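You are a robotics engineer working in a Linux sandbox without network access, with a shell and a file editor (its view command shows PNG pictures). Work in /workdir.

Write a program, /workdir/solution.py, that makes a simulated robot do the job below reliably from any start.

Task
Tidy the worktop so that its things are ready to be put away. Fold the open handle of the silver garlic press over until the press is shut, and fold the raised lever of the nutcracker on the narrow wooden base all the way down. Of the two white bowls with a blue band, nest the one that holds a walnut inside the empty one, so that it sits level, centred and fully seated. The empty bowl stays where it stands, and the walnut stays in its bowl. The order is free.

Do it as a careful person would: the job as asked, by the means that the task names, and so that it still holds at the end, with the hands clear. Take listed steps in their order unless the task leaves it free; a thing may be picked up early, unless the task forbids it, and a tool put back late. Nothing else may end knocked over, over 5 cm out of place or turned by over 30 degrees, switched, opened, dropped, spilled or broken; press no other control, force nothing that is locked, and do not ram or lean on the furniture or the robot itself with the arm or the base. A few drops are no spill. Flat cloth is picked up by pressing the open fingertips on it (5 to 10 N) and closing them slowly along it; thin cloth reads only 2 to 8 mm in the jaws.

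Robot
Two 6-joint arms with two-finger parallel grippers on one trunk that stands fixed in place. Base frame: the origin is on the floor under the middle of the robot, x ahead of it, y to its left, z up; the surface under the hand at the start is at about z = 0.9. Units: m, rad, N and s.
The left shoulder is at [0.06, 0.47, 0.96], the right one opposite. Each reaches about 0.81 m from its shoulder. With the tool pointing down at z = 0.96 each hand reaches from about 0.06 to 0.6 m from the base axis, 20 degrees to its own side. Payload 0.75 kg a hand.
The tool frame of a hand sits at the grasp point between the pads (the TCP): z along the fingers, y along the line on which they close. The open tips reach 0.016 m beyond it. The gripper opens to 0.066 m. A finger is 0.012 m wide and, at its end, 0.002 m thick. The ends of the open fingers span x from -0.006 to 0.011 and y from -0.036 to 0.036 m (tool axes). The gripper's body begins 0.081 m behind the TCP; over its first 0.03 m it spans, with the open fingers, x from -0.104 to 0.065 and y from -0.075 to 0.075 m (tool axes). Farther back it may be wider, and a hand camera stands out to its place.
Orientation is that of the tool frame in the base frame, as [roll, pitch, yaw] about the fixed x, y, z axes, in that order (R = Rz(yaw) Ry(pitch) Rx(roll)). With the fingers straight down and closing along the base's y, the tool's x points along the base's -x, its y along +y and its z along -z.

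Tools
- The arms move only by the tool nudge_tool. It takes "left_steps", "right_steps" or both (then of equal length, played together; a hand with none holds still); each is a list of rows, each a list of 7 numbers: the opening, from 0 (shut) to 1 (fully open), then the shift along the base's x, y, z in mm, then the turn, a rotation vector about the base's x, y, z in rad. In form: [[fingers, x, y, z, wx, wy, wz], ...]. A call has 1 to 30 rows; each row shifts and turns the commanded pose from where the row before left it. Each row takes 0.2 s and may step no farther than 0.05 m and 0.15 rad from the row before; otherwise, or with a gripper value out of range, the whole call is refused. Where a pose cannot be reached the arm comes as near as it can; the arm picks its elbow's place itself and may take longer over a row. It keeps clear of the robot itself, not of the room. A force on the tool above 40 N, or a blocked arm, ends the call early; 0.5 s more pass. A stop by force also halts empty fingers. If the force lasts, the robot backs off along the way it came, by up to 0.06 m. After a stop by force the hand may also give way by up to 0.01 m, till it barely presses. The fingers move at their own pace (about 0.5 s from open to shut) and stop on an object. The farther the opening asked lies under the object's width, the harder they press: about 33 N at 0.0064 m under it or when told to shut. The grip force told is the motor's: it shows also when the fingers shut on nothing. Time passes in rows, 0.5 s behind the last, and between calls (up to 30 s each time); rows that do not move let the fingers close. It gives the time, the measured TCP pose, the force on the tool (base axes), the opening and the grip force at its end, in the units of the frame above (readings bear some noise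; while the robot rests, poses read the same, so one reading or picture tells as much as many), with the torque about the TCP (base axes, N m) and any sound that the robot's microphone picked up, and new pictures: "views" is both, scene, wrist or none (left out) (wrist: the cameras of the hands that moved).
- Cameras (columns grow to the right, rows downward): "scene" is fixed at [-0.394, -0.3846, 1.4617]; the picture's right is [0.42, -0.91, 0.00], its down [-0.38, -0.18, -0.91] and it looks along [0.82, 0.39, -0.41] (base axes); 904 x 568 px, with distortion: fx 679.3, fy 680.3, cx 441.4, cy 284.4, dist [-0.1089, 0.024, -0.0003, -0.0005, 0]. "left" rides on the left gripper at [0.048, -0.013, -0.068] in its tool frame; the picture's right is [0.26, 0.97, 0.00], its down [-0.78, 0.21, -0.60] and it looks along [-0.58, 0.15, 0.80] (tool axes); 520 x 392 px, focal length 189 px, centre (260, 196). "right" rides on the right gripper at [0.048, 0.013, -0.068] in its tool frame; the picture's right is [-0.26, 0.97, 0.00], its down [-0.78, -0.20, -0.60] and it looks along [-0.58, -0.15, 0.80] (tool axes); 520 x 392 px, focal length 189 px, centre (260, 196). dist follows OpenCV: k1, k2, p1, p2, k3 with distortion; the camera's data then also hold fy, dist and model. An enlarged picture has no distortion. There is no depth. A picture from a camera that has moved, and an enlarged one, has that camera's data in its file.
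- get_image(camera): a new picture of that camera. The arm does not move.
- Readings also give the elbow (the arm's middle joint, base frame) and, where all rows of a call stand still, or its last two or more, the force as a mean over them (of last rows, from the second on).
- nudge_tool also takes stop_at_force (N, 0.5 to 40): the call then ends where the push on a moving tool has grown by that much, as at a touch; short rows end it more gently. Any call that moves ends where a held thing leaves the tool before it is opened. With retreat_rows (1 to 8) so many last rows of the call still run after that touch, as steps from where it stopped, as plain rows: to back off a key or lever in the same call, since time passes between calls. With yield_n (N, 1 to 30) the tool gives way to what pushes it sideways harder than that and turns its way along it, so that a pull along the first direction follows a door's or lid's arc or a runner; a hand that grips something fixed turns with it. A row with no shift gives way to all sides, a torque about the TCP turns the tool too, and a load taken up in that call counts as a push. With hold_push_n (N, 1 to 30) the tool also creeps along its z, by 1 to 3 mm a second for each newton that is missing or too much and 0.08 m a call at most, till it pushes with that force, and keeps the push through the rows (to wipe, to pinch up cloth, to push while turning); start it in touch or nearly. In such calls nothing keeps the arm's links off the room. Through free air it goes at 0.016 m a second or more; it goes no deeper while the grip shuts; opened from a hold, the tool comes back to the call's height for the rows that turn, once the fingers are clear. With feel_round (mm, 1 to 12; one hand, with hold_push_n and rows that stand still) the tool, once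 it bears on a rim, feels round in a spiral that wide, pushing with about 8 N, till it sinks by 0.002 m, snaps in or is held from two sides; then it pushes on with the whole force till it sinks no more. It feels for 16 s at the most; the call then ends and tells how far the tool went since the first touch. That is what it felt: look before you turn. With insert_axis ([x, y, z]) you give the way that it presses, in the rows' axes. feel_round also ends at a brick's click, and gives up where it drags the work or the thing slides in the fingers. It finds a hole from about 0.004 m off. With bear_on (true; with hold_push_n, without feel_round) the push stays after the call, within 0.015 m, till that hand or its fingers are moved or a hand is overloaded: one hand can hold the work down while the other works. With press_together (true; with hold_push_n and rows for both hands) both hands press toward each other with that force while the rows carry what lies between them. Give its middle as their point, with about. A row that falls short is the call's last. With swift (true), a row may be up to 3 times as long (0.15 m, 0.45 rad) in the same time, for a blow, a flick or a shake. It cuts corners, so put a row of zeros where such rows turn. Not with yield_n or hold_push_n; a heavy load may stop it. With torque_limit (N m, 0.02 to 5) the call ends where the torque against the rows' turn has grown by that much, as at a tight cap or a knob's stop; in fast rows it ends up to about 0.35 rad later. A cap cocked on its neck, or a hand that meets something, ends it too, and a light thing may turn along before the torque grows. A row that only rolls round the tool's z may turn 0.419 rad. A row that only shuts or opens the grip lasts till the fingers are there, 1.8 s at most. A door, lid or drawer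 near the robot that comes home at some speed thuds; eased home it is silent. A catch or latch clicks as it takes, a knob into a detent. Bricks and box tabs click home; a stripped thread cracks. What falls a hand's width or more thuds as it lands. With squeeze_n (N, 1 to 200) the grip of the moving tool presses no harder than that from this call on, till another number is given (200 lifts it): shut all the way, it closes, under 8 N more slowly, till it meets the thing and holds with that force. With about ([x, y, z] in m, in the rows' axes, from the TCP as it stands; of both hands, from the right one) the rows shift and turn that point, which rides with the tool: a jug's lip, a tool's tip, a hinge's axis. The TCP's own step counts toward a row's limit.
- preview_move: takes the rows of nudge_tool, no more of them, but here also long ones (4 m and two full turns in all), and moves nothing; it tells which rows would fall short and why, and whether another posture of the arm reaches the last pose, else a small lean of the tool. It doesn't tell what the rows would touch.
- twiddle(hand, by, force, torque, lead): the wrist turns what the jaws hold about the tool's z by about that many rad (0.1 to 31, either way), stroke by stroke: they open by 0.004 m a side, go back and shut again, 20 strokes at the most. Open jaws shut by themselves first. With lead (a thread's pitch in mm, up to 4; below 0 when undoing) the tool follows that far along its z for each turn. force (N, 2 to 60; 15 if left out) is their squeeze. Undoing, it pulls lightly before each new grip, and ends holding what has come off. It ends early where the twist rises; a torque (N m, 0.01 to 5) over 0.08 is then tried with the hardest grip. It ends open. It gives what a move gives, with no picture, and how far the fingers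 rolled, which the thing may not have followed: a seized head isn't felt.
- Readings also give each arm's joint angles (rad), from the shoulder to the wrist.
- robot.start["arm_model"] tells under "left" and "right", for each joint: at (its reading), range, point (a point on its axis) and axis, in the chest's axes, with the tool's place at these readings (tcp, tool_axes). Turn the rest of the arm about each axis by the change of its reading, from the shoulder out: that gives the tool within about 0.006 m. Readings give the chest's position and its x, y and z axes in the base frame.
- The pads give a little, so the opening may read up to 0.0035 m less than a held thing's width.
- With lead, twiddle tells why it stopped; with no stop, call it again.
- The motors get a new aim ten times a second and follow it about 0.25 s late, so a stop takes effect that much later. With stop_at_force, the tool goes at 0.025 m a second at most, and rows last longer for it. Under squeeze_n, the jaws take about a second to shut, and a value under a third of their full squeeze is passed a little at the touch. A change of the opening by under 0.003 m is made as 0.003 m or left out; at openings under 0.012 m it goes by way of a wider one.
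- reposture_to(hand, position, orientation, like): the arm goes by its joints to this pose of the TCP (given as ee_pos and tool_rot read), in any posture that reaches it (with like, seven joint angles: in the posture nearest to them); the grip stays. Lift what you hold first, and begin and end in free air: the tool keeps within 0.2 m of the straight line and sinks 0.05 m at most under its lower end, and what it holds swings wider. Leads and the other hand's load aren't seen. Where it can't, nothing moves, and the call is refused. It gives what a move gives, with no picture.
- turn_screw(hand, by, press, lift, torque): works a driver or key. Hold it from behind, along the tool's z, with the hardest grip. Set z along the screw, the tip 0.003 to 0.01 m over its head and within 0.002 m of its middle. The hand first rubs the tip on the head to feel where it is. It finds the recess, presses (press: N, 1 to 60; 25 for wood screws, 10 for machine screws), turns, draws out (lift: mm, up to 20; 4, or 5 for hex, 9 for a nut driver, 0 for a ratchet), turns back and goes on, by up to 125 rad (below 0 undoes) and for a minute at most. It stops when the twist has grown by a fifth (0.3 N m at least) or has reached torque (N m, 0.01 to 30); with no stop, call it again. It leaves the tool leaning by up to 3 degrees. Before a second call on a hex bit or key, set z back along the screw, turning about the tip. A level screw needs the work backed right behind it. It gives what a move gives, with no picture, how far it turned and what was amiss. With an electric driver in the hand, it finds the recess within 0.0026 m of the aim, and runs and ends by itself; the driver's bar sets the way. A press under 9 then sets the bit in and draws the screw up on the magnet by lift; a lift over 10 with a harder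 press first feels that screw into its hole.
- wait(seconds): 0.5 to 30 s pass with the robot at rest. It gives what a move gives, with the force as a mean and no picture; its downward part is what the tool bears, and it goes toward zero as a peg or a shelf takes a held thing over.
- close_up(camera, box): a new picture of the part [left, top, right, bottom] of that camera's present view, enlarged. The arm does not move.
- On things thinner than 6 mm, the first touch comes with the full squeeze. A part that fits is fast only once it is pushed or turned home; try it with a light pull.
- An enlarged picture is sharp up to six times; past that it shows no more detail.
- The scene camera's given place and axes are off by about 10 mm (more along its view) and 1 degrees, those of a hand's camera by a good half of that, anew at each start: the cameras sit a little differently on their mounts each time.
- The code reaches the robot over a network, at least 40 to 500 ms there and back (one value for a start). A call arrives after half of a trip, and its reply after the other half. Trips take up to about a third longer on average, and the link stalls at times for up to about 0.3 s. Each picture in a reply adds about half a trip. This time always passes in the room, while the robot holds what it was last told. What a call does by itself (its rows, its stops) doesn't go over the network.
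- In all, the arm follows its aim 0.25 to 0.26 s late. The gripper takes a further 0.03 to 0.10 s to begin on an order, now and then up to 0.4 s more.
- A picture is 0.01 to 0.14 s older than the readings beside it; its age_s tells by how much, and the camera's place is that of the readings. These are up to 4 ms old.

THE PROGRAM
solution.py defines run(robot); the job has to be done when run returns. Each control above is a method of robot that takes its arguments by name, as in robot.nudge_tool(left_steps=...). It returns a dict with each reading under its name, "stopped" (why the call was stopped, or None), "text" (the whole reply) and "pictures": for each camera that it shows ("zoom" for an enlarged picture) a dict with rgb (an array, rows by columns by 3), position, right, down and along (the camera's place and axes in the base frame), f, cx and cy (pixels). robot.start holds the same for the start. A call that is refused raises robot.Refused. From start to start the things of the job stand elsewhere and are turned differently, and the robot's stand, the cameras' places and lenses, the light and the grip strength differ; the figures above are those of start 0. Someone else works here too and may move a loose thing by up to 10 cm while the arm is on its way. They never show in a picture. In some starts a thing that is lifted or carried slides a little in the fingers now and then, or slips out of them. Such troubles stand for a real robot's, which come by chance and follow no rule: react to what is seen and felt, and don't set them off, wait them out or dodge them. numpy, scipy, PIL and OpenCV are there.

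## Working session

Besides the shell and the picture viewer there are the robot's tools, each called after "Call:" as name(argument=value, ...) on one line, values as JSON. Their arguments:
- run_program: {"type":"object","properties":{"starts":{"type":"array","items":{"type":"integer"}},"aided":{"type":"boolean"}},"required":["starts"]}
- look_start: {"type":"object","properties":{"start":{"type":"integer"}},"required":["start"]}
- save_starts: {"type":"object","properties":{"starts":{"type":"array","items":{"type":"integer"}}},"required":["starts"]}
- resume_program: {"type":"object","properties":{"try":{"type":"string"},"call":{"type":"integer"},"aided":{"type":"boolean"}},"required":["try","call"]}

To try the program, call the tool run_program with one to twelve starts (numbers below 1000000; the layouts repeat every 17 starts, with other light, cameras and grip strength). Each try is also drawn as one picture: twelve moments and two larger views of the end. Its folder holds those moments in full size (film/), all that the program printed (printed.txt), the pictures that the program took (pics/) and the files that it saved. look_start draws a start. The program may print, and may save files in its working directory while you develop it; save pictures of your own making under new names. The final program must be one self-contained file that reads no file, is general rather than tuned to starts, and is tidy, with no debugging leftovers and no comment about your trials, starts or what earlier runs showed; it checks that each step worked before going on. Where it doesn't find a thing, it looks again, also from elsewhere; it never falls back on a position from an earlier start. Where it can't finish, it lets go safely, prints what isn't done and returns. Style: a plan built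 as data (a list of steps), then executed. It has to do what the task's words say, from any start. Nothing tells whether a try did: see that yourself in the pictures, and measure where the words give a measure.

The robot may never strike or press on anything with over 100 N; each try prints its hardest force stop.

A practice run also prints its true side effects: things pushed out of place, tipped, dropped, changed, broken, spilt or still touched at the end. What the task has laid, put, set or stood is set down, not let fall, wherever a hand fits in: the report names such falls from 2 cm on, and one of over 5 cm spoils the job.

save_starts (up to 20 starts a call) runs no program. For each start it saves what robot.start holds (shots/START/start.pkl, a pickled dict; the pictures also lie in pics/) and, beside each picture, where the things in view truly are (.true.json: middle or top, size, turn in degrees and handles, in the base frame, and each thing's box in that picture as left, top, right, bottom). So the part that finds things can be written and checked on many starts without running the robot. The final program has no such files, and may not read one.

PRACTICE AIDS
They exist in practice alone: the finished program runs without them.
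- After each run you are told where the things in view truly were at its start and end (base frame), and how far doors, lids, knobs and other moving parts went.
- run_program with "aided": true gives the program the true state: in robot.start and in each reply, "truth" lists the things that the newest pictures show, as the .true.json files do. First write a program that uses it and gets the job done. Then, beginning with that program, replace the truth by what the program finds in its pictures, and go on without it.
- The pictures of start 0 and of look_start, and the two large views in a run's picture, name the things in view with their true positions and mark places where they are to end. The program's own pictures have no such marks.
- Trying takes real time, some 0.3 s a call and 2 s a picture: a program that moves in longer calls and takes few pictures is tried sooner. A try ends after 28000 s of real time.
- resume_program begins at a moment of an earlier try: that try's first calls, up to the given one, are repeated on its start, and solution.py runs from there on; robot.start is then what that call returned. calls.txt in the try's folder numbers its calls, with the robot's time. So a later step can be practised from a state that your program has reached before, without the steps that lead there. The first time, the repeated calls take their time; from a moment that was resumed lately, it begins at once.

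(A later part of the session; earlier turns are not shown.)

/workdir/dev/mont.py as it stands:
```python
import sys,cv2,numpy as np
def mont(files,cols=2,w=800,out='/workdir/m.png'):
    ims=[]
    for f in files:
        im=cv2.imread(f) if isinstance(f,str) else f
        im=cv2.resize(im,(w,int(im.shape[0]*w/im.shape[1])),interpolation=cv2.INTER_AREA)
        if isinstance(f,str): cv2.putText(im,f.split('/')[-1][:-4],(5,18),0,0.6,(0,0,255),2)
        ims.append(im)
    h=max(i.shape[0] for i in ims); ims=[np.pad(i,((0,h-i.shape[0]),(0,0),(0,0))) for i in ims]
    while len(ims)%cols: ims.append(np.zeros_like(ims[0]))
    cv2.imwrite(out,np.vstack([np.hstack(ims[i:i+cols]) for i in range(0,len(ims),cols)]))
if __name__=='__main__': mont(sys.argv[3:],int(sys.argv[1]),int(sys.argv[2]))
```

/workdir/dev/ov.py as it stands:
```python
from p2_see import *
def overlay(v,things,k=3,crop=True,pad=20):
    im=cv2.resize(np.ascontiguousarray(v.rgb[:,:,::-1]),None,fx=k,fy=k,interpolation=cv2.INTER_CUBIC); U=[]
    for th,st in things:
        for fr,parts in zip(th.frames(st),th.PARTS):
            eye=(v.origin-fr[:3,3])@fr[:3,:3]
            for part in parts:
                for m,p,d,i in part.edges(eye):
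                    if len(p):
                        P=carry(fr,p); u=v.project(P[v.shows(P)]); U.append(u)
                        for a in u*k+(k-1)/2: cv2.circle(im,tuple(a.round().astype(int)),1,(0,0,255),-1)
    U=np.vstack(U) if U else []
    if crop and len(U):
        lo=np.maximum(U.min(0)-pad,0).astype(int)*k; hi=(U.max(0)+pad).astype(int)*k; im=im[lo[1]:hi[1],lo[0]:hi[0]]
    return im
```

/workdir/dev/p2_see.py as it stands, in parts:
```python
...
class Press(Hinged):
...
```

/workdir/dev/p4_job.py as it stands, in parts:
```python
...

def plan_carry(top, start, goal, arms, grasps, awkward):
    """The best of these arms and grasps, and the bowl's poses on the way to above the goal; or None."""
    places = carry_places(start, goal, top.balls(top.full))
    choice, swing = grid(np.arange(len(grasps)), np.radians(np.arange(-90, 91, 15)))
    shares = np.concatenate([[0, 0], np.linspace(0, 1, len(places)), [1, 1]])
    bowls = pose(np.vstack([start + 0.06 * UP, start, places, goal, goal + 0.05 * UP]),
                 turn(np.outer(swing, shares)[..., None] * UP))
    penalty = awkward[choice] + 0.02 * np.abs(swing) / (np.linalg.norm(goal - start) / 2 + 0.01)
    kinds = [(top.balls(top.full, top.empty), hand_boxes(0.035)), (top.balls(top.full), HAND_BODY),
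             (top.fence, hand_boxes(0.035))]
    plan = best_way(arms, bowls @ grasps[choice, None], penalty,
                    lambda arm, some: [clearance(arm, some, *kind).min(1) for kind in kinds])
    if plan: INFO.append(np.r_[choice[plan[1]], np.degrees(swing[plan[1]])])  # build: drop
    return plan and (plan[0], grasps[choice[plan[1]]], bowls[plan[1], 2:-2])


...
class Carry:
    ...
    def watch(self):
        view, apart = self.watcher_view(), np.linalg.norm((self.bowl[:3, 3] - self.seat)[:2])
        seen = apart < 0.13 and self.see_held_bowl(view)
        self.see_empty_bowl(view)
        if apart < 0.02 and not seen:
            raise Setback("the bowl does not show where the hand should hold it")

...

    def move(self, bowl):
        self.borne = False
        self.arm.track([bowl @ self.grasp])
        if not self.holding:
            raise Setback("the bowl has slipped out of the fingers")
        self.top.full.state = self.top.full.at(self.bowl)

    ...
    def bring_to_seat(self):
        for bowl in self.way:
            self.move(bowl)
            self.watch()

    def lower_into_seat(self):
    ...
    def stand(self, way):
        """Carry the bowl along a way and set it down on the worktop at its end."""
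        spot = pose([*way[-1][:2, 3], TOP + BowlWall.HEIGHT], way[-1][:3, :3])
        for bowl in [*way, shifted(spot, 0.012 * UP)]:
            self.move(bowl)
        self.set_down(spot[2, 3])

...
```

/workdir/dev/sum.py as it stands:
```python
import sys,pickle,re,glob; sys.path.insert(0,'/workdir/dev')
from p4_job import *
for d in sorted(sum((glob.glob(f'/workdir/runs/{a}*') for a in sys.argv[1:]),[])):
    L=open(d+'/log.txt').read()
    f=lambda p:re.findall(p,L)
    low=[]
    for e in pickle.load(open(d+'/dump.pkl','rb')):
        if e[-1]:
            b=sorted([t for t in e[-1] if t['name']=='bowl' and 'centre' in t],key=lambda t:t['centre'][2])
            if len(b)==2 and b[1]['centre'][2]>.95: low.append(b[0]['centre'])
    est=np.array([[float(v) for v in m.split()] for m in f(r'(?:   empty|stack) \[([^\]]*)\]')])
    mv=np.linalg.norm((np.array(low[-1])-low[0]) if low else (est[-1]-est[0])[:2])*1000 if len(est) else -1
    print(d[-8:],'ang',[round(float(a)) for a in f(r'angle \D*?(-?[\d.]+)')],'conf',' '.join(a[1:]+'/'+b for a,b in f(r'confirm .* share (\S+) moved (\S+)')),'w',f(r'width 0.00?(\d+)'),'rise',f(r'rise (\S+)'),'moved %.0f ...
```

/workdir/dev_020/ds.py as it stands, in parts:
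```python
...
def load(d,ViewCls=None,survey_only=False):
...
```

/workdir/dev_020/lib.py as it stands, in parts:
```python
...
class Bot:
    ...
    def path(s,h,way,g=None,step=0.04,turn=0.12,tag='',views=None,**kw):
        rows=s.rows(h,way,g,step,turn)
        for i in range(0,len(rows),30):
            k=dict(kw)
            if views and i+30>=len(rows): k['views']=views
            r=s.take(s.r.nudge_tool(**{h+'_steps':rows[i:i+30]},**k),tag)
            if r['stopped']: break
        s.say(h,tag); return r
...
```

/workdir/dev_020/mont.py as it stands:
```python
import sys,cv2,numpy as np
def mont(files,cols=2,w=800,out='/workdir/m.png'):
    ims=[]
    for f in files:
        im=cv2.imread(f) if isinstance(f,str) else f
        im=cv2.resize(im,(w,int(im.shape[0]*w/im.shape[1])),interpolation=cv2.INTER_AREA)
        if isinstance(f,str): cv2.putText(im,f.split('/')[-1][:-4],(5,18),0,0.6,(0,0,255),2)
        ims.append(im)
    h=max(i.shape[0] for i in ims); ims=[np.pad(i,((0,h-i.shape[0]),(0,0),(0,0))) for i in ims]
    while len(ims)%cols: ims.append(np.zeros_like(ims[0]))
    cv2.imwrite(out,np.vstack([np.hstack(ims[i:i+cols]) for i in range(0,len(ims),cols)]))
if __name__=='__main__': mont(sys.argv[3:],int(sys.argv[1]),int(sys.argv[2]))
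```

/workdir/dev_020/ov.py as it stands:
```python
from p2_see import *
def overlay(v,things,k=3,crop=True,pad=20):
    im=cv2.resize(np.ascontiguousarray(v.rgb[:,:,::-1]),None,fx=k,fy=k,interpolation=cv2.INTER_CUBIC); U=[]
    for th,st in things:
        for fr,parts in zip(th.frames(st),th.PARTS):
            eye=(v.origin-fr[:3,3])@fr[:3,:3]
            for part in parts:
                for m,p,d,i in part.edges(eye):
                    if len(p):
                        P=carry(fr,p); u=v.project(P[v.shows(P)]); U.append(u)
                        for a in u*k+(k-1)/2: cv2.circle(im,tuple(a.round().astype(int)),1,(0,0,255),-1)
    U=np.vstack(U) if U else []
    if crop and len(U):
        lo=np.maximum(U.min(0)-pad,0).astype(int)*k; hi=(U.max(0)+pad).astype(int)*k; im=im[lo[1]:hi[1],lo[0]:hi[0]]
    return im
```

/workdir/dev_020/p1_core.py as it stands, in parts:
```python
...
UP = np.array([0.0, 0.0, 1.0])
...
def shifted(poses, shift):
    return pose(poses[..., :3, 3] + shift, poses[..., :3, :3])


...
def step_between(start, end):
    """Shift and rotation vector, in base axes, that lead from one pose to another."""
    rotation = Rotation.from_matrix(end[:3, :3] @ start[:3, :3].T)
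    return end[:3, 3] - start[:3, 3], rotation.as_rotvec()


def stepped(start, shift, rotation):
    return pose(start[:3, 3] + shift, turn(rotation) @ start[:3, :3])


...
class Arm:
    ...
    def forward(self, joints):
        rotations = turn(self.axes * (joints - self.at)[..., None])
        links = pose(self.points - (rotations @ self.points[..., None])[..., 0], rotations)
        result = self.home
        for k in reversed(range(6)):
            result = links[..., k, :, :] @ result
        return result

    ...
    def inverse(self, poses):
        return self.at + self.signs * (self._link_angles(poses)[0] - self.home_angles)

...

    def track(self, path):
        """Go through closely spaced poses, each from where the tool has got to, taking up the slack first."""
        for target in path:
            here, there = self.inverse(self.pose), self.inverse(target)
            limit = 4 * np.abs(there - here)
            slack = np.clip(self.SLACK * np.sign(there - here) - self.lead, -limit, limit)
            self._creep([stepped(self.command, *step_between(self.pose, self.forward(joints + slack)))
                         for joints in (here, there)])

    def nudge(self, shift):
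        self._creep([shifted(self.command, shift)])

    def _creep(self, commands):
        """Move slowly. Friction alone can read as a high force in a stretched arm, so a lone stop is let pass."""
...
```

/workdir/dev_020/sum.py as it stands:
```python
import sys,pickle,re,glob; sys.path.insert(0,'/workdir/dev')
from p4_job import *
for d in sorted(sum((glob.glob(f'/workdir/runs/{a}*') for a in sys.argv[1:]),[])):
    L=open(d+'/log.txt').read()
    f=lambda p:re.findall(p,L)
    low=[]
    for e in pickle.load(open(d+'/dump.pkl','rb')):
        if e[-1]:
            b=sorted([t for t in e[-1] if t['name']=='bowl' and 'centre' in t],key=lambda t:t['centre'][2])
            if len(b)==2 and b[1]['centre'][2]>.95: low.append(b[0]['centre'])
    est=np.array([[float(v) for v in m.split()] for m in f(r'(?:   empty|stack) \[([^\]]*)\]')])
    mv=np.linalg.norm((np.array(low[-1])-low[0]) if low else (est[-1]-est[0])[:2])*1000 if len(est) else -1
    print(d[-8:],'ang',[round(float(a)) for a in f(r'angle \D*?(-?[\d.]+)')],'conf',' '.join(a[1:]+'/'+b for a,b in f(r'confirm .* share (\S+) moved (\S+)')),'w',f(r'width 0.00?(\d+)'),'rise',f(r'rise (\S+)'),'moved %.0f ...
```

View /workdir/m.png

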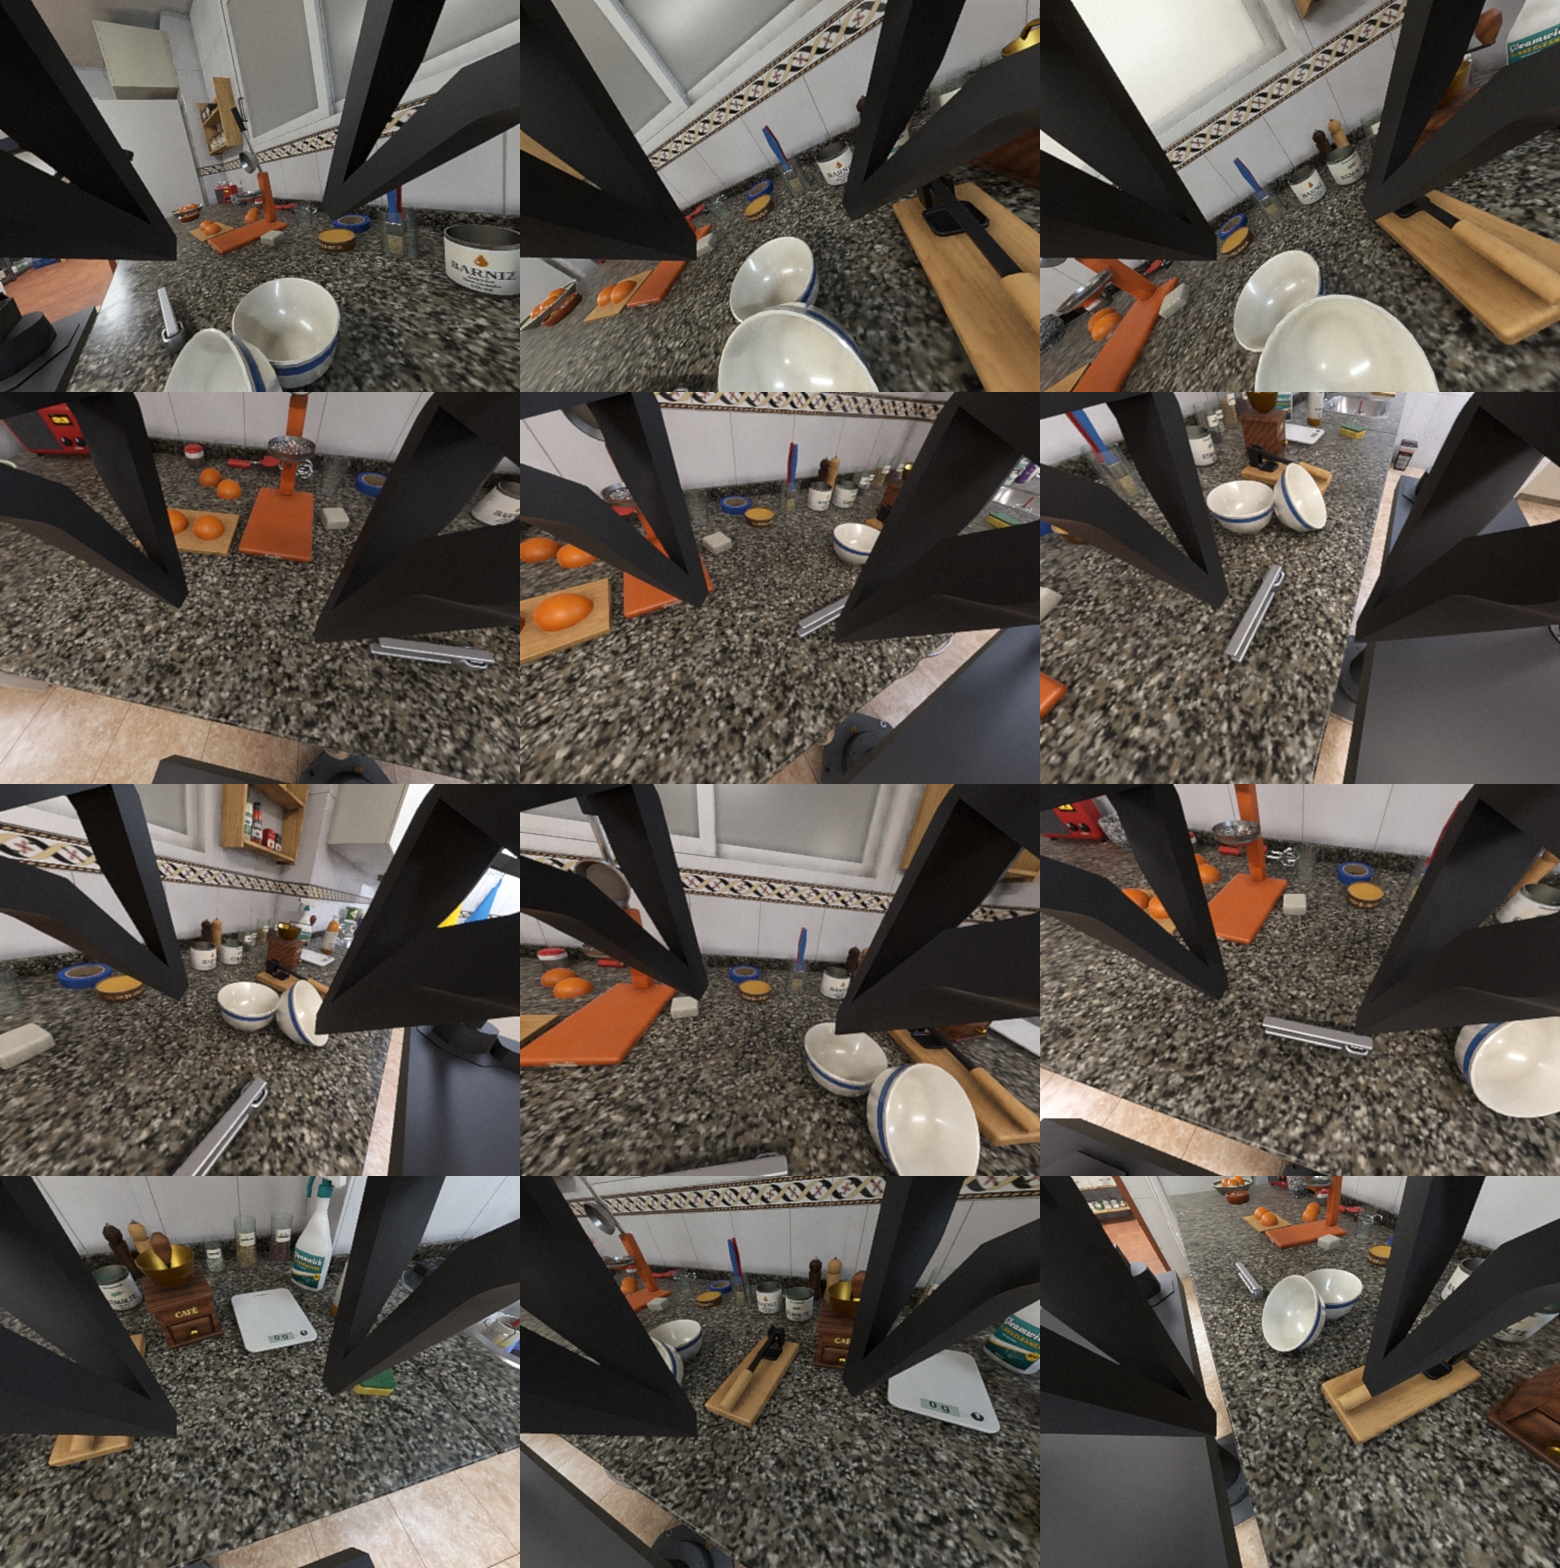

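```bash
cd /workdir && python3 - <<'E'
s=open('dev/p1_core.py').read()
old=s[s.index('    def track(self, path):'):s.index('    def nudge(self, shift):')]
new='''    def glide(self, path):
        """Go slowly through closely spaced poses from where the tool has got to, taking up the slack first."""
        here, slack, commands = self.inverse(self.pose), np.zeros(6), []
        for there in self.inverse(np.array(path)):
            limit = 4 * np.abs(there - here)
            slack = slack + np.clip(self.SLACK * np.sign(there - here) - self.lead - slack, -limit, limit)
            commands += [stepped(self.command, *step_between(self.pose, self.forward(joints + slack)))
                         for joints in ((there,) if commands else (here, there))]
            here = there
        self._creep(commands)

    def track(self, path):
        """Go through poses one by one, so that each move makes up for what the one before left."""
        for target in path:
            self.glide([target])

'''
s=s.replace(old,new)
open('dev/p1_core.py','w').write(s)
s=open('dev/p4_job.py').read()
s=s.replace('''    def move(self, bowl):
        self.borne = False
        self.arm.track([bowl @ self.grasp])
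''','''    def move(self, *bowls):
        self.borne = False
        self.arm.glide(np.array(bowls) @ self.grasp)
''')
s=s.replace('''        for bowl in self.way:
            self.move(bowl)
            self.watch()
''','''        for leg in legs(self.way):
            self.move(*leg)
            self.watch()
''')
s=s.replace('''        for bowl in [*way, shifted(spot, 0.012 * UP)]:
            self.move(bowl)
''','''        for leg in [*legs(way), [shifted(spot, 0.012 * UP)]]:
            self.move(*leg)
''')
s=s.replace('''def plan_carry(top, start, goal, arms, grasps, awkward):''','''def legs(way):
    """A way cut into moves about a bowl's width long, counted from its end."""
    return np.split(way, range(len(way) - 7, 0, -7)[::-1])


def plan_carry(top, start, goal, arms, grasps, awkward):''')
open('dev/p4_job.py','w').write(s)
E
python3 -c "
import numpy as np
for n in (2,7,8,12,15,18): print([len(a) for a in np.split(np.arange(n), range(n - 7, 0, -7)[::-1])])"
```

```text
[2]
[7]
[1, 7]
[5, 7]
[1, 7, 7]
[4, 7, 7]
```

Call:
run_program(starts=[152,153,154,155,157,158], aided=true)

```text
start 152: the program ran to its end; ended at 484 s after 207 calls; force stops 0; side effects: none; picture: runs/022_start152/film.png
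truly, at the start (base frame, m): garlic press handle middle [0.39, 0.135, 0.966], turned to 150.0 degrees (shut 0.0, open 150.0); nutcracker lever middle [0.608, -0.169, 1.105], turned to -79.9 degrees (shut -80.0, open 7.0); bowl middle [0.327, -0.104, 0.935], turned -90.0 degrees; garlic press middle [0.39, 0.28, 0.914], turned -90.0 degrees; coffee mill crank middle [0.61, -0.352, 1.103], turned to 0.0 degrees (shut 0.0, open 360.0); sponge middle [0.43, -0.68, 0.916]; kitchen scale tare button middle [0.564, -0.595, 0.919], slid to -0.0 (shut 0.0, open 0.002); washing-up liquid bottle flip cap middle [0.629, -0.74, 1.107], turned to -0.0 degrees (shut 0.0, open 140.0); walnut middle [0.326, -0.115, 0.918], turned -91.0 degrees; kitchen scale middle [0.65, -0.54, 0.909], turned -90.0 degrees; coffee mill middle [0.68, -0.34, 0.99], turned -80.0 degrees
truly, at the end (base frame, m): garlic press handle middle [0.39, 0.266, 0.931], turned to -0.0 degrees (shut 0.0, open 150.0); nutcracker lever middle [0.489, -0.169, 0.945], turned to 7.0 degrees (shut -80.0, open 7.0); bowl middle [0.683, 0.093, 0.953], turned -70.0 degrees; coffee mill crank middle [0.61, -0.352, 1.103], turned to 0.0 degrees (shut 0.0, open 360.0); garlic press middle [0.39, 0.28, 0.914], turned -89.0 degrees; sponge middle [0.43, -0.68, 0.916]; kitchen scale tare button middle [0.564, -0.595, 0.919], slid to -0.0 (shut 0.0, open 0.002); washing-up liquid bottle flip cap middle [0.629, -0.74, 1.107], turned to -0.0 degrees (shut 0.0, open 140.0); kitchen scale middle [0.65, -0.54, 0.909], turned -90.0 degrees; coffee mill middle [0.68, -0.34, 0.99], turned -80.0 degrees
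truly, parts that move: garlic press handle turns from 0 (shut) to 150 (open) degrees: 150 at the start, -0 to 150 on the way, -0 at the end; nutcracker lever turns from -80 (shut) to 7 (open) degrees: -79.9 at the start, -79.9 to 7 on the way, 7 at the end; coffee mill crank turns from 0 (shut) to 360 (open) degrees: 0 at the start, 0 to 0 on the way, 0 at the end; kitchen scale tare button slides from 0 (shut) to 2 (open) mm: -0 at the start, -0 to -0 on the way, -0 at the end; washing-up liquid bottle flip cap turns from 0 (shut) to 140 (open) degrees: -0 at the start, -0 to -0 on the way, -0 at the end; top linen drawer slides from 0 (shut) to 400 (open) mm: 0 at the start, 0 to 0 on the way, 0 at the end; coffee mill drawer slides from 0 (shut) to 75 (open) mm: 0 at the start, 0 to 0 on the way, 0 at the end; pepper mill top turns from 0 (shut) to 360 (open) degrees: -0 at the start, -0 to -0 on the way, -0 at the end
Setback in nesting the bowls: stopped in row 8 (left hand): the held thing left the tool; the commanded pose is now the measured one

start 153: the program ran to its end; ended at 342 s after 191 calls; force stops 0; side effects: none; picture: runs/022_start153/film.png
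truly, at the start (base frame, m): garlic press handle middle [0.351, -0.066, 0.966], turned to 150.0 degrees (shut 0.0, open 150.0); nutcracker lever middle [0.569, -0.37, 1.105], turned to -79.9 degrees (shut -80.0, open 7.0); bowl middle [0.287, -0.305, 0.935], turned -90.0 degrees; walnut middle [0.286, -0.316, 0.918], turned -91.0 degrees; lever nutcracker middle [0.491, -0.37, 0.936], turned -90.0 degrees; coffee mill crank middle [0.61, -0.602, 1.103], turned to 0.0 degrees (shut 0.0, open 360.0); orange half middle [0.576, 0.522, 0.931], turned -50.0 degrees; small beech board middle [0.576, 0.57, 0.906], turned -87.0 degrees; orange half middle [0.576, 0.618, 0.931], turned -90.0 degrees; coffee mill middle [0.68, -0.59, 0.99], turned -80.0 degrees
truly, at the end (base frame, m): garlic press handle middle [0.348, 0.065, 0.931], turned to -0.0 degrees (shut 0.0, open 150.0); nutcracker lever middle [0.45, -0.37, 0.945], turned to 7.0 degrees (shut -80.0, open 7.0); bowl middle [0.63, -0.101, 0.953], turned -43.0 degrees; lever nutcracker middle [0.491, -0.37, 0.936], turned -90.0 degrees; coffee mill crank middle [0.61, -0.602, 1.103], turned to 0.0 degrees (shut 0.0, open 360.0); orange half middle [0.576, 0.522, 0.931], turned -50.0 degrees; small beech board middle [0.576, 0.57, 0.906], turned -87.0 degrees; orange half middle [0.576, 0.618, 0.931], turned -90.0 degrees; coffee mill middle [0.68, -0.59, 0.99], turned -80.0 degrees; coffee mill drawer middle [0.67, -0.592, 0.929], slid to 0.0 (shut 0.0, open 0.075)
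truly, parts that move: garlic press handle turns from 0 (shut) to 150 (open) degrees: 150 at the start, -0 to 150 on the way, -0 at the end; nutcracker lever turns from -80 (shut) to 7 (open) degrees: -79.9 at the start, -79.9 to 7 on the way, 7 at the end; coffee mill crank turns from 0 (shut) to 360 (open) degrees: 0 at the start, 0 to 0 on the way, 0 at the end; citrus press lever turns from -75 (shut) to 8 (open) degrees: -74.9 at the start, -74.9 to -74.9 on the way, -74.9 at the end; top linen drawer slides from 0 (shut) to 400 (open) mm: 0 at the start, 0 to 0 on the way, 0 at the end; coffee mill drawer slides from 0 (shut) to 75 (open) mm: 0 at the start, 0 to 0 on the way, 0 at the end

start 154: the program ran to its end; ended at 358 s after 205 calls; force stops 0; side effects: none; picture: runs/022_start154/film.png
truly, at the start (base frame, m): garlic press handle middle [0.49, -0.012, 0.966], turned to 150.0 degrees (shut 0.0, open 150.0); nutcracker lever middle [0.708, -0.316, 1.105], turned to -79.9 degrees (shut -80.0, open 7.0); bowl middle [0.427, -0.251, 0.935], turned -90.0 degrees; walnut middle [0.426, -0.262, 0.918], turned -91.0 degrees; coffee mill crank middle [0.71, -0.502, 1.103], turned to 0.0 degrees (shut 0.0, open 360.0); lever nutcracker middle [0.63, -0.316, 0.936], turned -90.0 degrees
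truly, at the end (base frame, m): garlic press handle middle [0.508, -0.012, 0.966], turned to 150.0 degrees (shut 0.0, open 150.0); nutcracker lever middle [0.589, -0.316, 0.945], turned to 7.0 degrees (shut -80.0, open 7.0); bowl middle [0.667, -0.145, 0.953], turned -93.0 degrees; coffee mill crank middle [0.71, -0.502, 1.103], turned to 0.0 degrees (shut 0.0, open 360.0); lever nutcracker middle [0.63, -0.316, 0.936], turned -90.0 degrees
truly, parts that move: garlic press handle turns from 0 (shut) to 150 (open) degrees: 150 at the start, 122.3 to 150 on the way, 150 at the end; nutcracker lever turns from -80 (shut) to 7 (open) degrees: -79.9 at the start, -79.9 to 7 on the way, 7 at the end; coffee mill crank turns from 0 (shut) to 360 (open) degrees: 0 at the start, 0 to 0 on the way, 0 at the end; top linen drawer slides from 0 (shut) to 400 (open) mm: 0 at the start, 0 to 0 on the way, 0 at the end; coffee mill drawer slides from 0 (shut) to 75 (open) mm: 0 at the start, 0 to 0 on the way, 0 at the end; pepper mill top turns from 0 (shut) to 360 (open) degrees: -0 at the start, -0 to -0 on the way, -0 at the end; salt mill top turns from 0 (shut) to 360 (open) degrees: -0 at the start, -0 to -0 on the way, -0 at the end; middle linen drawer slides from 0 (shut) to 400 (open) mm: 0 at the start, 0 to 0 on the way, 0 at the end

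start 155: the program ran to its end; ended at 385 s after 195 calls; force stops 0; side effects: none; picture: runs/022_start155/film.png
truly, at the start (base frame, m): garlic press handle middle [0.44, 0.047, 0.966], turned to 150.0 degrees (shut 0.0, open 150.0); nutcracker lever middle [0.658, -0.257, 1.105], turned to -79.9 degrees (shut -80.0, open 7.0); bowl middle [0.377, -0.192, 0.935], turned -90.0 degrees; coffee mill crank middle [0.66, -0.452, 1.103], turned to 0.0 degrees (shut 0.0, open 360.0); walnut middle [0.376, -0.203, 0.918], turned -91.0 degrees; garlic press middle [0.44, 0.192, 0.914], turned -90.0 degrees; sponge middle [0.48, -0.78, 0.916]; lever nutcracker middle [0.58, -0.257, 0.936], turned -90.0 degrees
truly, at the end (base frame, m): garlic press handle middle [0.438, 0.178, 0.931], turned to -0.0 degrees (shut 0.0, open 150.0); nutcracker lever middle [0.539, -0.257, 0.945], turned to 7.0 degrees (shut -80.0, open 7.0); bowl middle [0.651, -0.026, 0.953], turned -101.0 degrees; coffee mill crank middle [0.66, -0.452, 1.103], turned to 0.0 degrees (shut 0.0, open 360.0); garlic press middle [0.437, 0.192, 0.914], turned -86.0 degrees; lever nutcracker middle [0.58, -0.257, 0.936], turned -90.0 degrees; sponge middle [0.48, -0.78, 0.916]
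truly, parts that move: garlic press handle turns from 0 (shut) to 150 (open) degrees: 150 at the start, -0 to 150 on the way, -0 at the end; nutcracker lever turns from -80 (shut) to 7 (open) degrees: -79.9 at the start, -79.9 to 7 on the way, 7 at the end; coffee mill crank turns from 0 (shut) to 360 (open) degrees: 0 at the start, 0 to 0 on the way, 0 at the end; top linen drawer slides from 0 (shut) to 400 (open) mm: 0 at the start, 0 to 0 on the way, 0 at the end; coffee mill drawer slides from 0 (shut) to 75 (open) mm: 0 at the start, 0 to 0 on the way, 0 at the end; pepper mill top turns from 0 (shut) to 360 (open) degrees: -0 at the start, -0 to -0 on the way, -0 at the end; salt mill top turns from 0 (shut) to 360 (open) degrees: -0 at the start, -0 to -0 on the way, -0 at the end; middle linen drawer slides from 0 (shut) to 400 (open) mm: 0 at the start, 0 to 0 on the way, 0 at the end

start 157: the program ran to its end; ended at 329 s after 171 calls; force stops 0; side effects: none; picture: runs/022_start157/film.png
truly, at the start (base frame, m): garlic press handle middle [0.44, 0.027, 0.966], turned to 150.0 degrees (shut 0.0, open 150.0); nutcracker lever middle [0.658, -0.277, 1.105], turned to -79.9 degrees (shut -80.0, open 7.0); bowl middle [0.377, -0.212, 0.935], turned -90.0 degrees; walnut middle [0.376, -0.223, 0.918], turned -91.0 degrees; coffee mill crank middle [0.66, -0.452, 1.103], turned to 0.0 degrees (shut 0.0, open 360.0); lever nutcracker middle [0.58, -0.277, 0.936], turned -90.0 degrees; garlic press middle [0.44, 0.172, 0.914], turned -90.0 degrees; sponge middle [0.48, -0.78, 0.916]
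truly, at the end (base frame, m): garlic press handle middle [0.438, 0.158, 0.931], turned to -0.0 degrees (shut 0.0, open 150.0); nutcracker lever middle [0.539, -0.277, 0.945], turned to 7.0 degrees (shut -80.0, open 7.0); bowl middle [0.637, -0.1, 0.954], turned -101.0 degrees; coffee mill crank middle [0.66, -0.452, 1.103], turned to 0.0 degrees (shut 0.0, open 360.0); garlic press middle [0.437, 0.172, 0.914], turned -86.0 degrees; lever nutcracker middle [0.58, -0.277, 0.936], turned -90.0 degrees; sponge middle [0.48, -0.78, 0.916]
truly, parts that move: garlic press handle turns from 0 (shut) to 150 (open) degrees: 150 at the start, -0 to 150 on the way, -0 at the end; nutcracker lever turns from -80 (shut) to 7 (open) degrees: -79.9 at the start, -79.9 to 7 on the way, 7 at the end; coffee mill crank turns from 0 (shut) to 360 (open) degrees: 0 at the start, 0 to 0 on the way, 0 at the end; top linen drawer slides from 0 (shut) to 400 (open) mm: 0 at the start, 0 to 0 on the way, 0 at the end; coffee mill drawer slides from 0 (shut) to 75 (open) mm: 0 at the start, 0 to 0 on the way, 0 at the end; kitchen scale tare button slides from 0 (shut) to 2 (open) mm: -0 at the start, -0 to -0 on the way, -0 at the end; pepper mill top turns from 0 (shut) to 360 (open) degrees: -0 at the start, -0 to -0 on the way, -0 at the end; salt mill top turns from 0 (shut) to 360 (open) degrees: -0 at the start, -0 to -0 on the way, -0 at the end

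start 158: the program ran to its end; ended at 428 s after 215 calls; force stops 0; side effects: none; picture: runs/022_start158/film.png
truly, at the start (base frame, m): garlic press handle middle [0.39, 0.077, 0.966], turned to 150.0 degrees (shut 0.0, open 150.0); nutcracker lever middle [0.608, -0.227, 1.105], turned to -79.9 degrees (shut -80.0, open 7.0); bowl middle [0.327, -0.162, 0.935], turned -90.0 degrees; coffee mill crank middle [0.61, -0.402, 1.103], turned to 0.0 degrees (shut 0.0, open 360.0); garlic press middle [0.39, 0.222, 0.914], turned -90.0 degrees; sponge middle [0.43, -0.73, 0.916]; walnut middle [0.326, -0.173, 0.918], turned -91.0 degrees; kitchen scale tare button middle [0.564, -0.645, 0.919], slid to -0.0 (shut 0.0, open 0.002); lever nutcracker middle [0.53, -0.227, 0.936], turned -90.0 degrees; coffee mill middle [0.68, -0.39, 0.99], turned -80.0 degrees; orange half middle [0.615, 0.665, 0.931], turned -50.0 degrees; coffee mill drawer middle [0.67, -0.392, 0.929], slid to 0.0 (shut 0.0, open 0.075); kitchen scale middle [0.65, -0.59, 0.909], turned -90.0 degrees
truly, at the end (base frame, m): garlic press handle middle [0.388, 0.208, 0.931], turned to -0.0 degrees (shut 0.0, open 150.0); nutcracker lever middle [0.489, -0.227, 0.945], turned to 7.0 degrees (shut -80.0, open 7.0); bowl middle [0.505, -0.004, 0.954], turned -72.0 degrees; coffee mill crank middle [0.61, -0.402, 1.103], turned to 0.0 degrees (shut 0.0, open 360.0); sponge middle [0.43, -0.73, 0.916]; garlic press middle [0.387, 0.222, 0.914], turned -86.0 degrees; kitchen scale tare button middle [0.564, -0.645, 0.919], slid to -0.0 (shut 0.0, open 0.002); lever nutcracker middle [0.53, -0.227, 0.936], turned -90.0 degrees; kitchen scale middle [0.65, -0.59, 0.909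], turned -90.0 degrees; coffee mill middle [0.68, -0.39, 0.99], turned -80.0 degrees; washing-up liquid bottle flip cap middle [0.629, -0.79, 1.107], turned to -0.0 degrees (shut 0.0, open 140.0); coffee mill drawer middle [0.67, -0.392, 0.929], slid to 0.0 (shut 0.0, open 0.075)
truly, parts that move: garlic press handle turns from 0 (shut) to 150 (open) degrees: 150 at the start, -0 to 150 on the way, -0 at the end; nutcracker lever turns from -80 (shut) to 7 (open) degrees: -79.9 at the start, -79.9 to 7 on the way, 7 at the end; coffee mill crank turns from 0 (shut) to 360 (open) degrees: 0 at the start, 0 to 0 on the way, 0 at the end; kitchen scale tare button slides from 0 (shut) to 2 (open) mm: -0 at the start, -0 to -0 on the way, -0 at the end; coffee mill drawer slides from 0 (shut) to 75 (open) mm: 0 at the start, 0 to 0 on the way, 0 at the end; pepper mill top turns from 0 (shut) to 360 (open) degrees: -0 at the start, -0 to -0 on the way, -0 at the end; washing-up liquid bottle flip cap turns from 0 (shut) to 140 (open) degrees: -0 at the start, -0 to -0 on the way, -0 at the end
```

```bash
cd /workdir && python3 dev/sum.py 022; grep -n "press\|left \[\|right \[" runs/022_start154/log.txt | cut -c1-150 | awk '!/score/ || $0 ~ /share 0.[6-9]/' | tail -32
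```

```text
start152 ang [80, -8, 150, 1] conf .60/1.2 .26/1.0 .56/2.5 .36/4.5 .40/1.5 .39/2.6 .33/0.8 .26/1.2 w ['62', '4'] rise ['18.5', '17.9'] moved 5 nut ['0.58'] stops 1 setbacks 1
start153 ang [80, -7, 150, 1] conf .56/0.8 .36/0.9 .57/1.9 .35/3.3 .35/1.6 .27/2.6 w ['63', '63'] rise ['27.2', '17.8', '18.0'] moved 1 nut ['0.55'] stops 0 setbacks 0
start154 ang [81, -7, 149, -1] conf .65/1.0 .41/2.9 .62/2.8 .29/2.7 .38/1.2 .42/1.1 w ['33', '33', '33'] rise ['25.8', '28.6', '18.7', '18.9'] moved 1 nut ['0.42'] stops 0 setbacks 0
start155 ang [80, -7, 151, 1] conf .64/1.7 .30/1.7 .63/1.4 .31/1.9 .40/0.7 .30/2.0 w ['57', '32'] rise ['20.8', '18.9', '18.7'] moved 20 nut ['0.13'] stops 0 setbacks 0
start157 ang [80, -6, 150, 1] conf .59/1.0 .31/1.5 .57/1.9 .35/2.3 .44/0.6 .34/0.7 w ['49'] rise ['19.7', '18.5'] moved 4 nut ['0.33'] stops 0 setbacks 0
start158 ang [80, -7, 149, 1] conf .60/1.5 .31/1.6 .51/2.2 .38/4.1 .38/1.2 .39/1.2 w ['55', '55'] rise ['29.3', '20.0', '19.5'] moved 6 nut ['0.48'] stops 0 setbacks 0
16:[35s #23]    garlic press score 0.67 share 0.82 [0.49  0.05  1.572 2.629]
17:[35s #23]    garlic press score 0.62 share 0.83 [0.49  0.05  1.572 2.629]
18:[35s #23]    garlic press score 0.51 share 0.71 [0.491 0.043 1.584 2.611]
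34:[58s #25] right [ 0.764  0.646 -0.   ] [ 0.131  0.643 -0.754] [array([ 0.825,  0.024,  0.026, -0.004])]
48:[141s #65]    garlic press score 0.80 share 0.74 [0.494 0.05  1.573 2.611]
49:[141s #65]    garlic press score 0.63 share 0.81 [0.494 0.051 1.572 2.608]
50:[141s #65]    garlic press score 0.59 share 0.60 [0.494 0.052 1.579 1.757]
52:[141s #65] angle garlic press 149.4486826765746
53:[141s #65] left [ 0.643 -0.492 -0.587] [ 0.643  0.001 -0.766] [array([0.555, 0.035, 0.09 , 0.154])]
54:[148s #67] confirm garlic press share 0.62 moved 2.8
55:[155s #73] confirm garlic press share 0.29 moved 2.7
57:[227s #115]    garlic press score 0.53 share 0.60 [ 0.503  0.051  1.737 -0.019]
58:[227s #115]    garlic press score 0.52 share 0.85 [0.503 0.05  1.738 2.415]
62:[227s #115]    garlic press score 0.50 share 0.65 [0.503 0.05  1.738 1.649]
66:[227s #115] angle garlic press -1.086159006490268
68:[238s #118] right [array([0.725, 0.042, 0.033, 0.046]), array([268.,   0.])]
```

View /workdir/runs/022_start154/film.png

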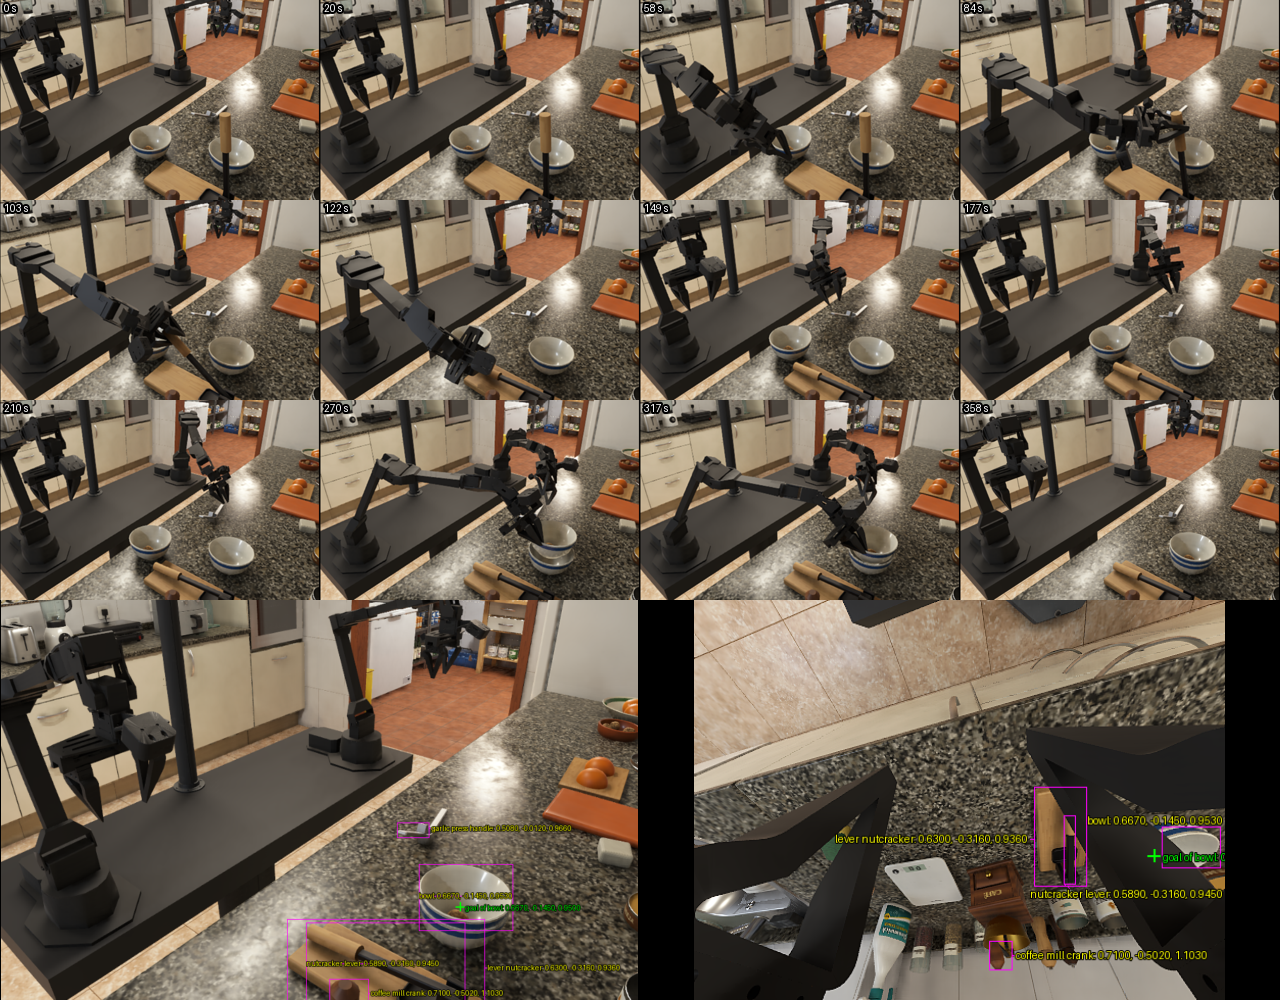

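```bash
cd /workdir && cat > dev/d12.py <<'E'
import sys,pickle; sys.path.insert(0,'/workdir/dev')
from p4_job import *
from mont import mont
from ov import overlay
np.set_printoptions(precision=3,suppress=True,linewidth=170)
ims=[]
for d in sys.argv[1:]:
    D=pickle.load(open(f'/workdir/runs/{d}/dump.pkl','rb'))
    for e in D:
        if 'press' in e[1] and (e[0]=='confirm' or e[3][3]<1):
            ims.append(overlay(e[2],[(Press(),e[3])],k=2,crop=False)[::-1,::-1].copy())
mont(ims,3,640)
E
python3 dev/d12.py 022_start154 021_start137; grep -h "left \[ " runs/02[012]*/log.txt | cut -d']' -f2- | sort | uniq -c
```

```text
      1  left [ 0.643 -0.492 -0.587] [ 0.643  0.001 -0.766] [array([0.555, 0.035, 0.09 , 0.154])]
      1  left [ 0.645 -0.49  -0.587] [ 0.643  0.003 -0.766] [array([0.552, 0.034, 0.09 , 0.156])]
      1  left [ 0.744  0.369 -0.557] [ 0.765  0.048 -0.643] [array([1.   , 0.031, 0.12 , 0.176])]
      1  left [ 0.755 -0.347 -0.557] [ 0.766 -0.025 -0.643] [array([1.   , 0.024, 0.078, 0.173])]
      1  left [ 0.755 -0.433 -0.492] [ 0.766 -0.019 -0.643] [array([0.784, 0.023, 0.079, 0.177])]
      1  left [ 0.758 -0.339 -0.557] [ 0.766 -0.018 -0.643] [array([1.   , 0.024, 0.077, 0.174])]
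      1  left [ 0.759 -0.426 -0.492] [ 0.766 -0.012 -0.643] [array([0.813, 0.022, 0.078, 0.176])]
      1  left [ 0.759 -0.426 -0.492] [ 0.766 -0.013 -0.643] [array([0.769, 0.024, 0.081, 0.177])]
      1  left [ 0.759 -0.426 -0.492] [ 0.766 -0.013 -0.643] [array([0.778, 0.024, 0.082, 0.175])]
      1  left [ 0.759 -0.426 -0.492] [ 0.766 -0.013 -0.643] [array([0.807, 0.022, 0.077, 0.177])]
      1  left [ 0.76  -0.336 -0.557] [ 0.766 -0.014 -0.643] [array([1.   , 0.024, 0.044, 0.178])]
      1  left [ 0.761 -0.332 -0.557] [ 0.766 -0.011 -0.643] [array([0.848, 0.024, 0.035, 0.182])]
      1  left [ 0.762 -0.42  -0.492] [ 0.766 -0.007 -0.643] [array([1.   , 0.024, 0.079, 0.181])]
      1  left [ 0.762 -0.421 -0.492] [ 0.766 -0.008 -0.643] [array([0.876, 0.024, 0.084, 0.178])]
      1  left [ 0.763 -0.328 -0.557] [ 0.766 -0.006 -0.643] [array([1.   , 0.024, 0.028, 0.183])]
      1  left [ 0.763 -0.418 -0.492] [ 0.766 -0.005 -0.643] [array([0.89 , 0.024, 0.08 , 0.182])]
      1  left [ 0.764 -0.327 -0.557] [ 0.766 -0.006 -0.643] [array([0.959, 0.024, 0.041, 0.182])]
      1  left [ 0.764 -0.417 -0.492] [ 0.766 -0.004 -0.643] [array([0.9  , 0.024, 0.082, 0.179])]
      1  left [ 0.77   0.205 -0.604] [ 0.768  0.096 -0.633] [array([0.66 , 0.022, 0.028, 0.179])]
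      1  left [ 0.771  0.202 -0.604] [ 0.768  0.093 -0.633] [array([0.825, 0.022, 0.031, 0.177])]
      1  left [ 0.791 -0.253 -0.557] [ 0.763  0.067 -0.643] [array([0.951, 0.024, 0.064, 0.194])]
```

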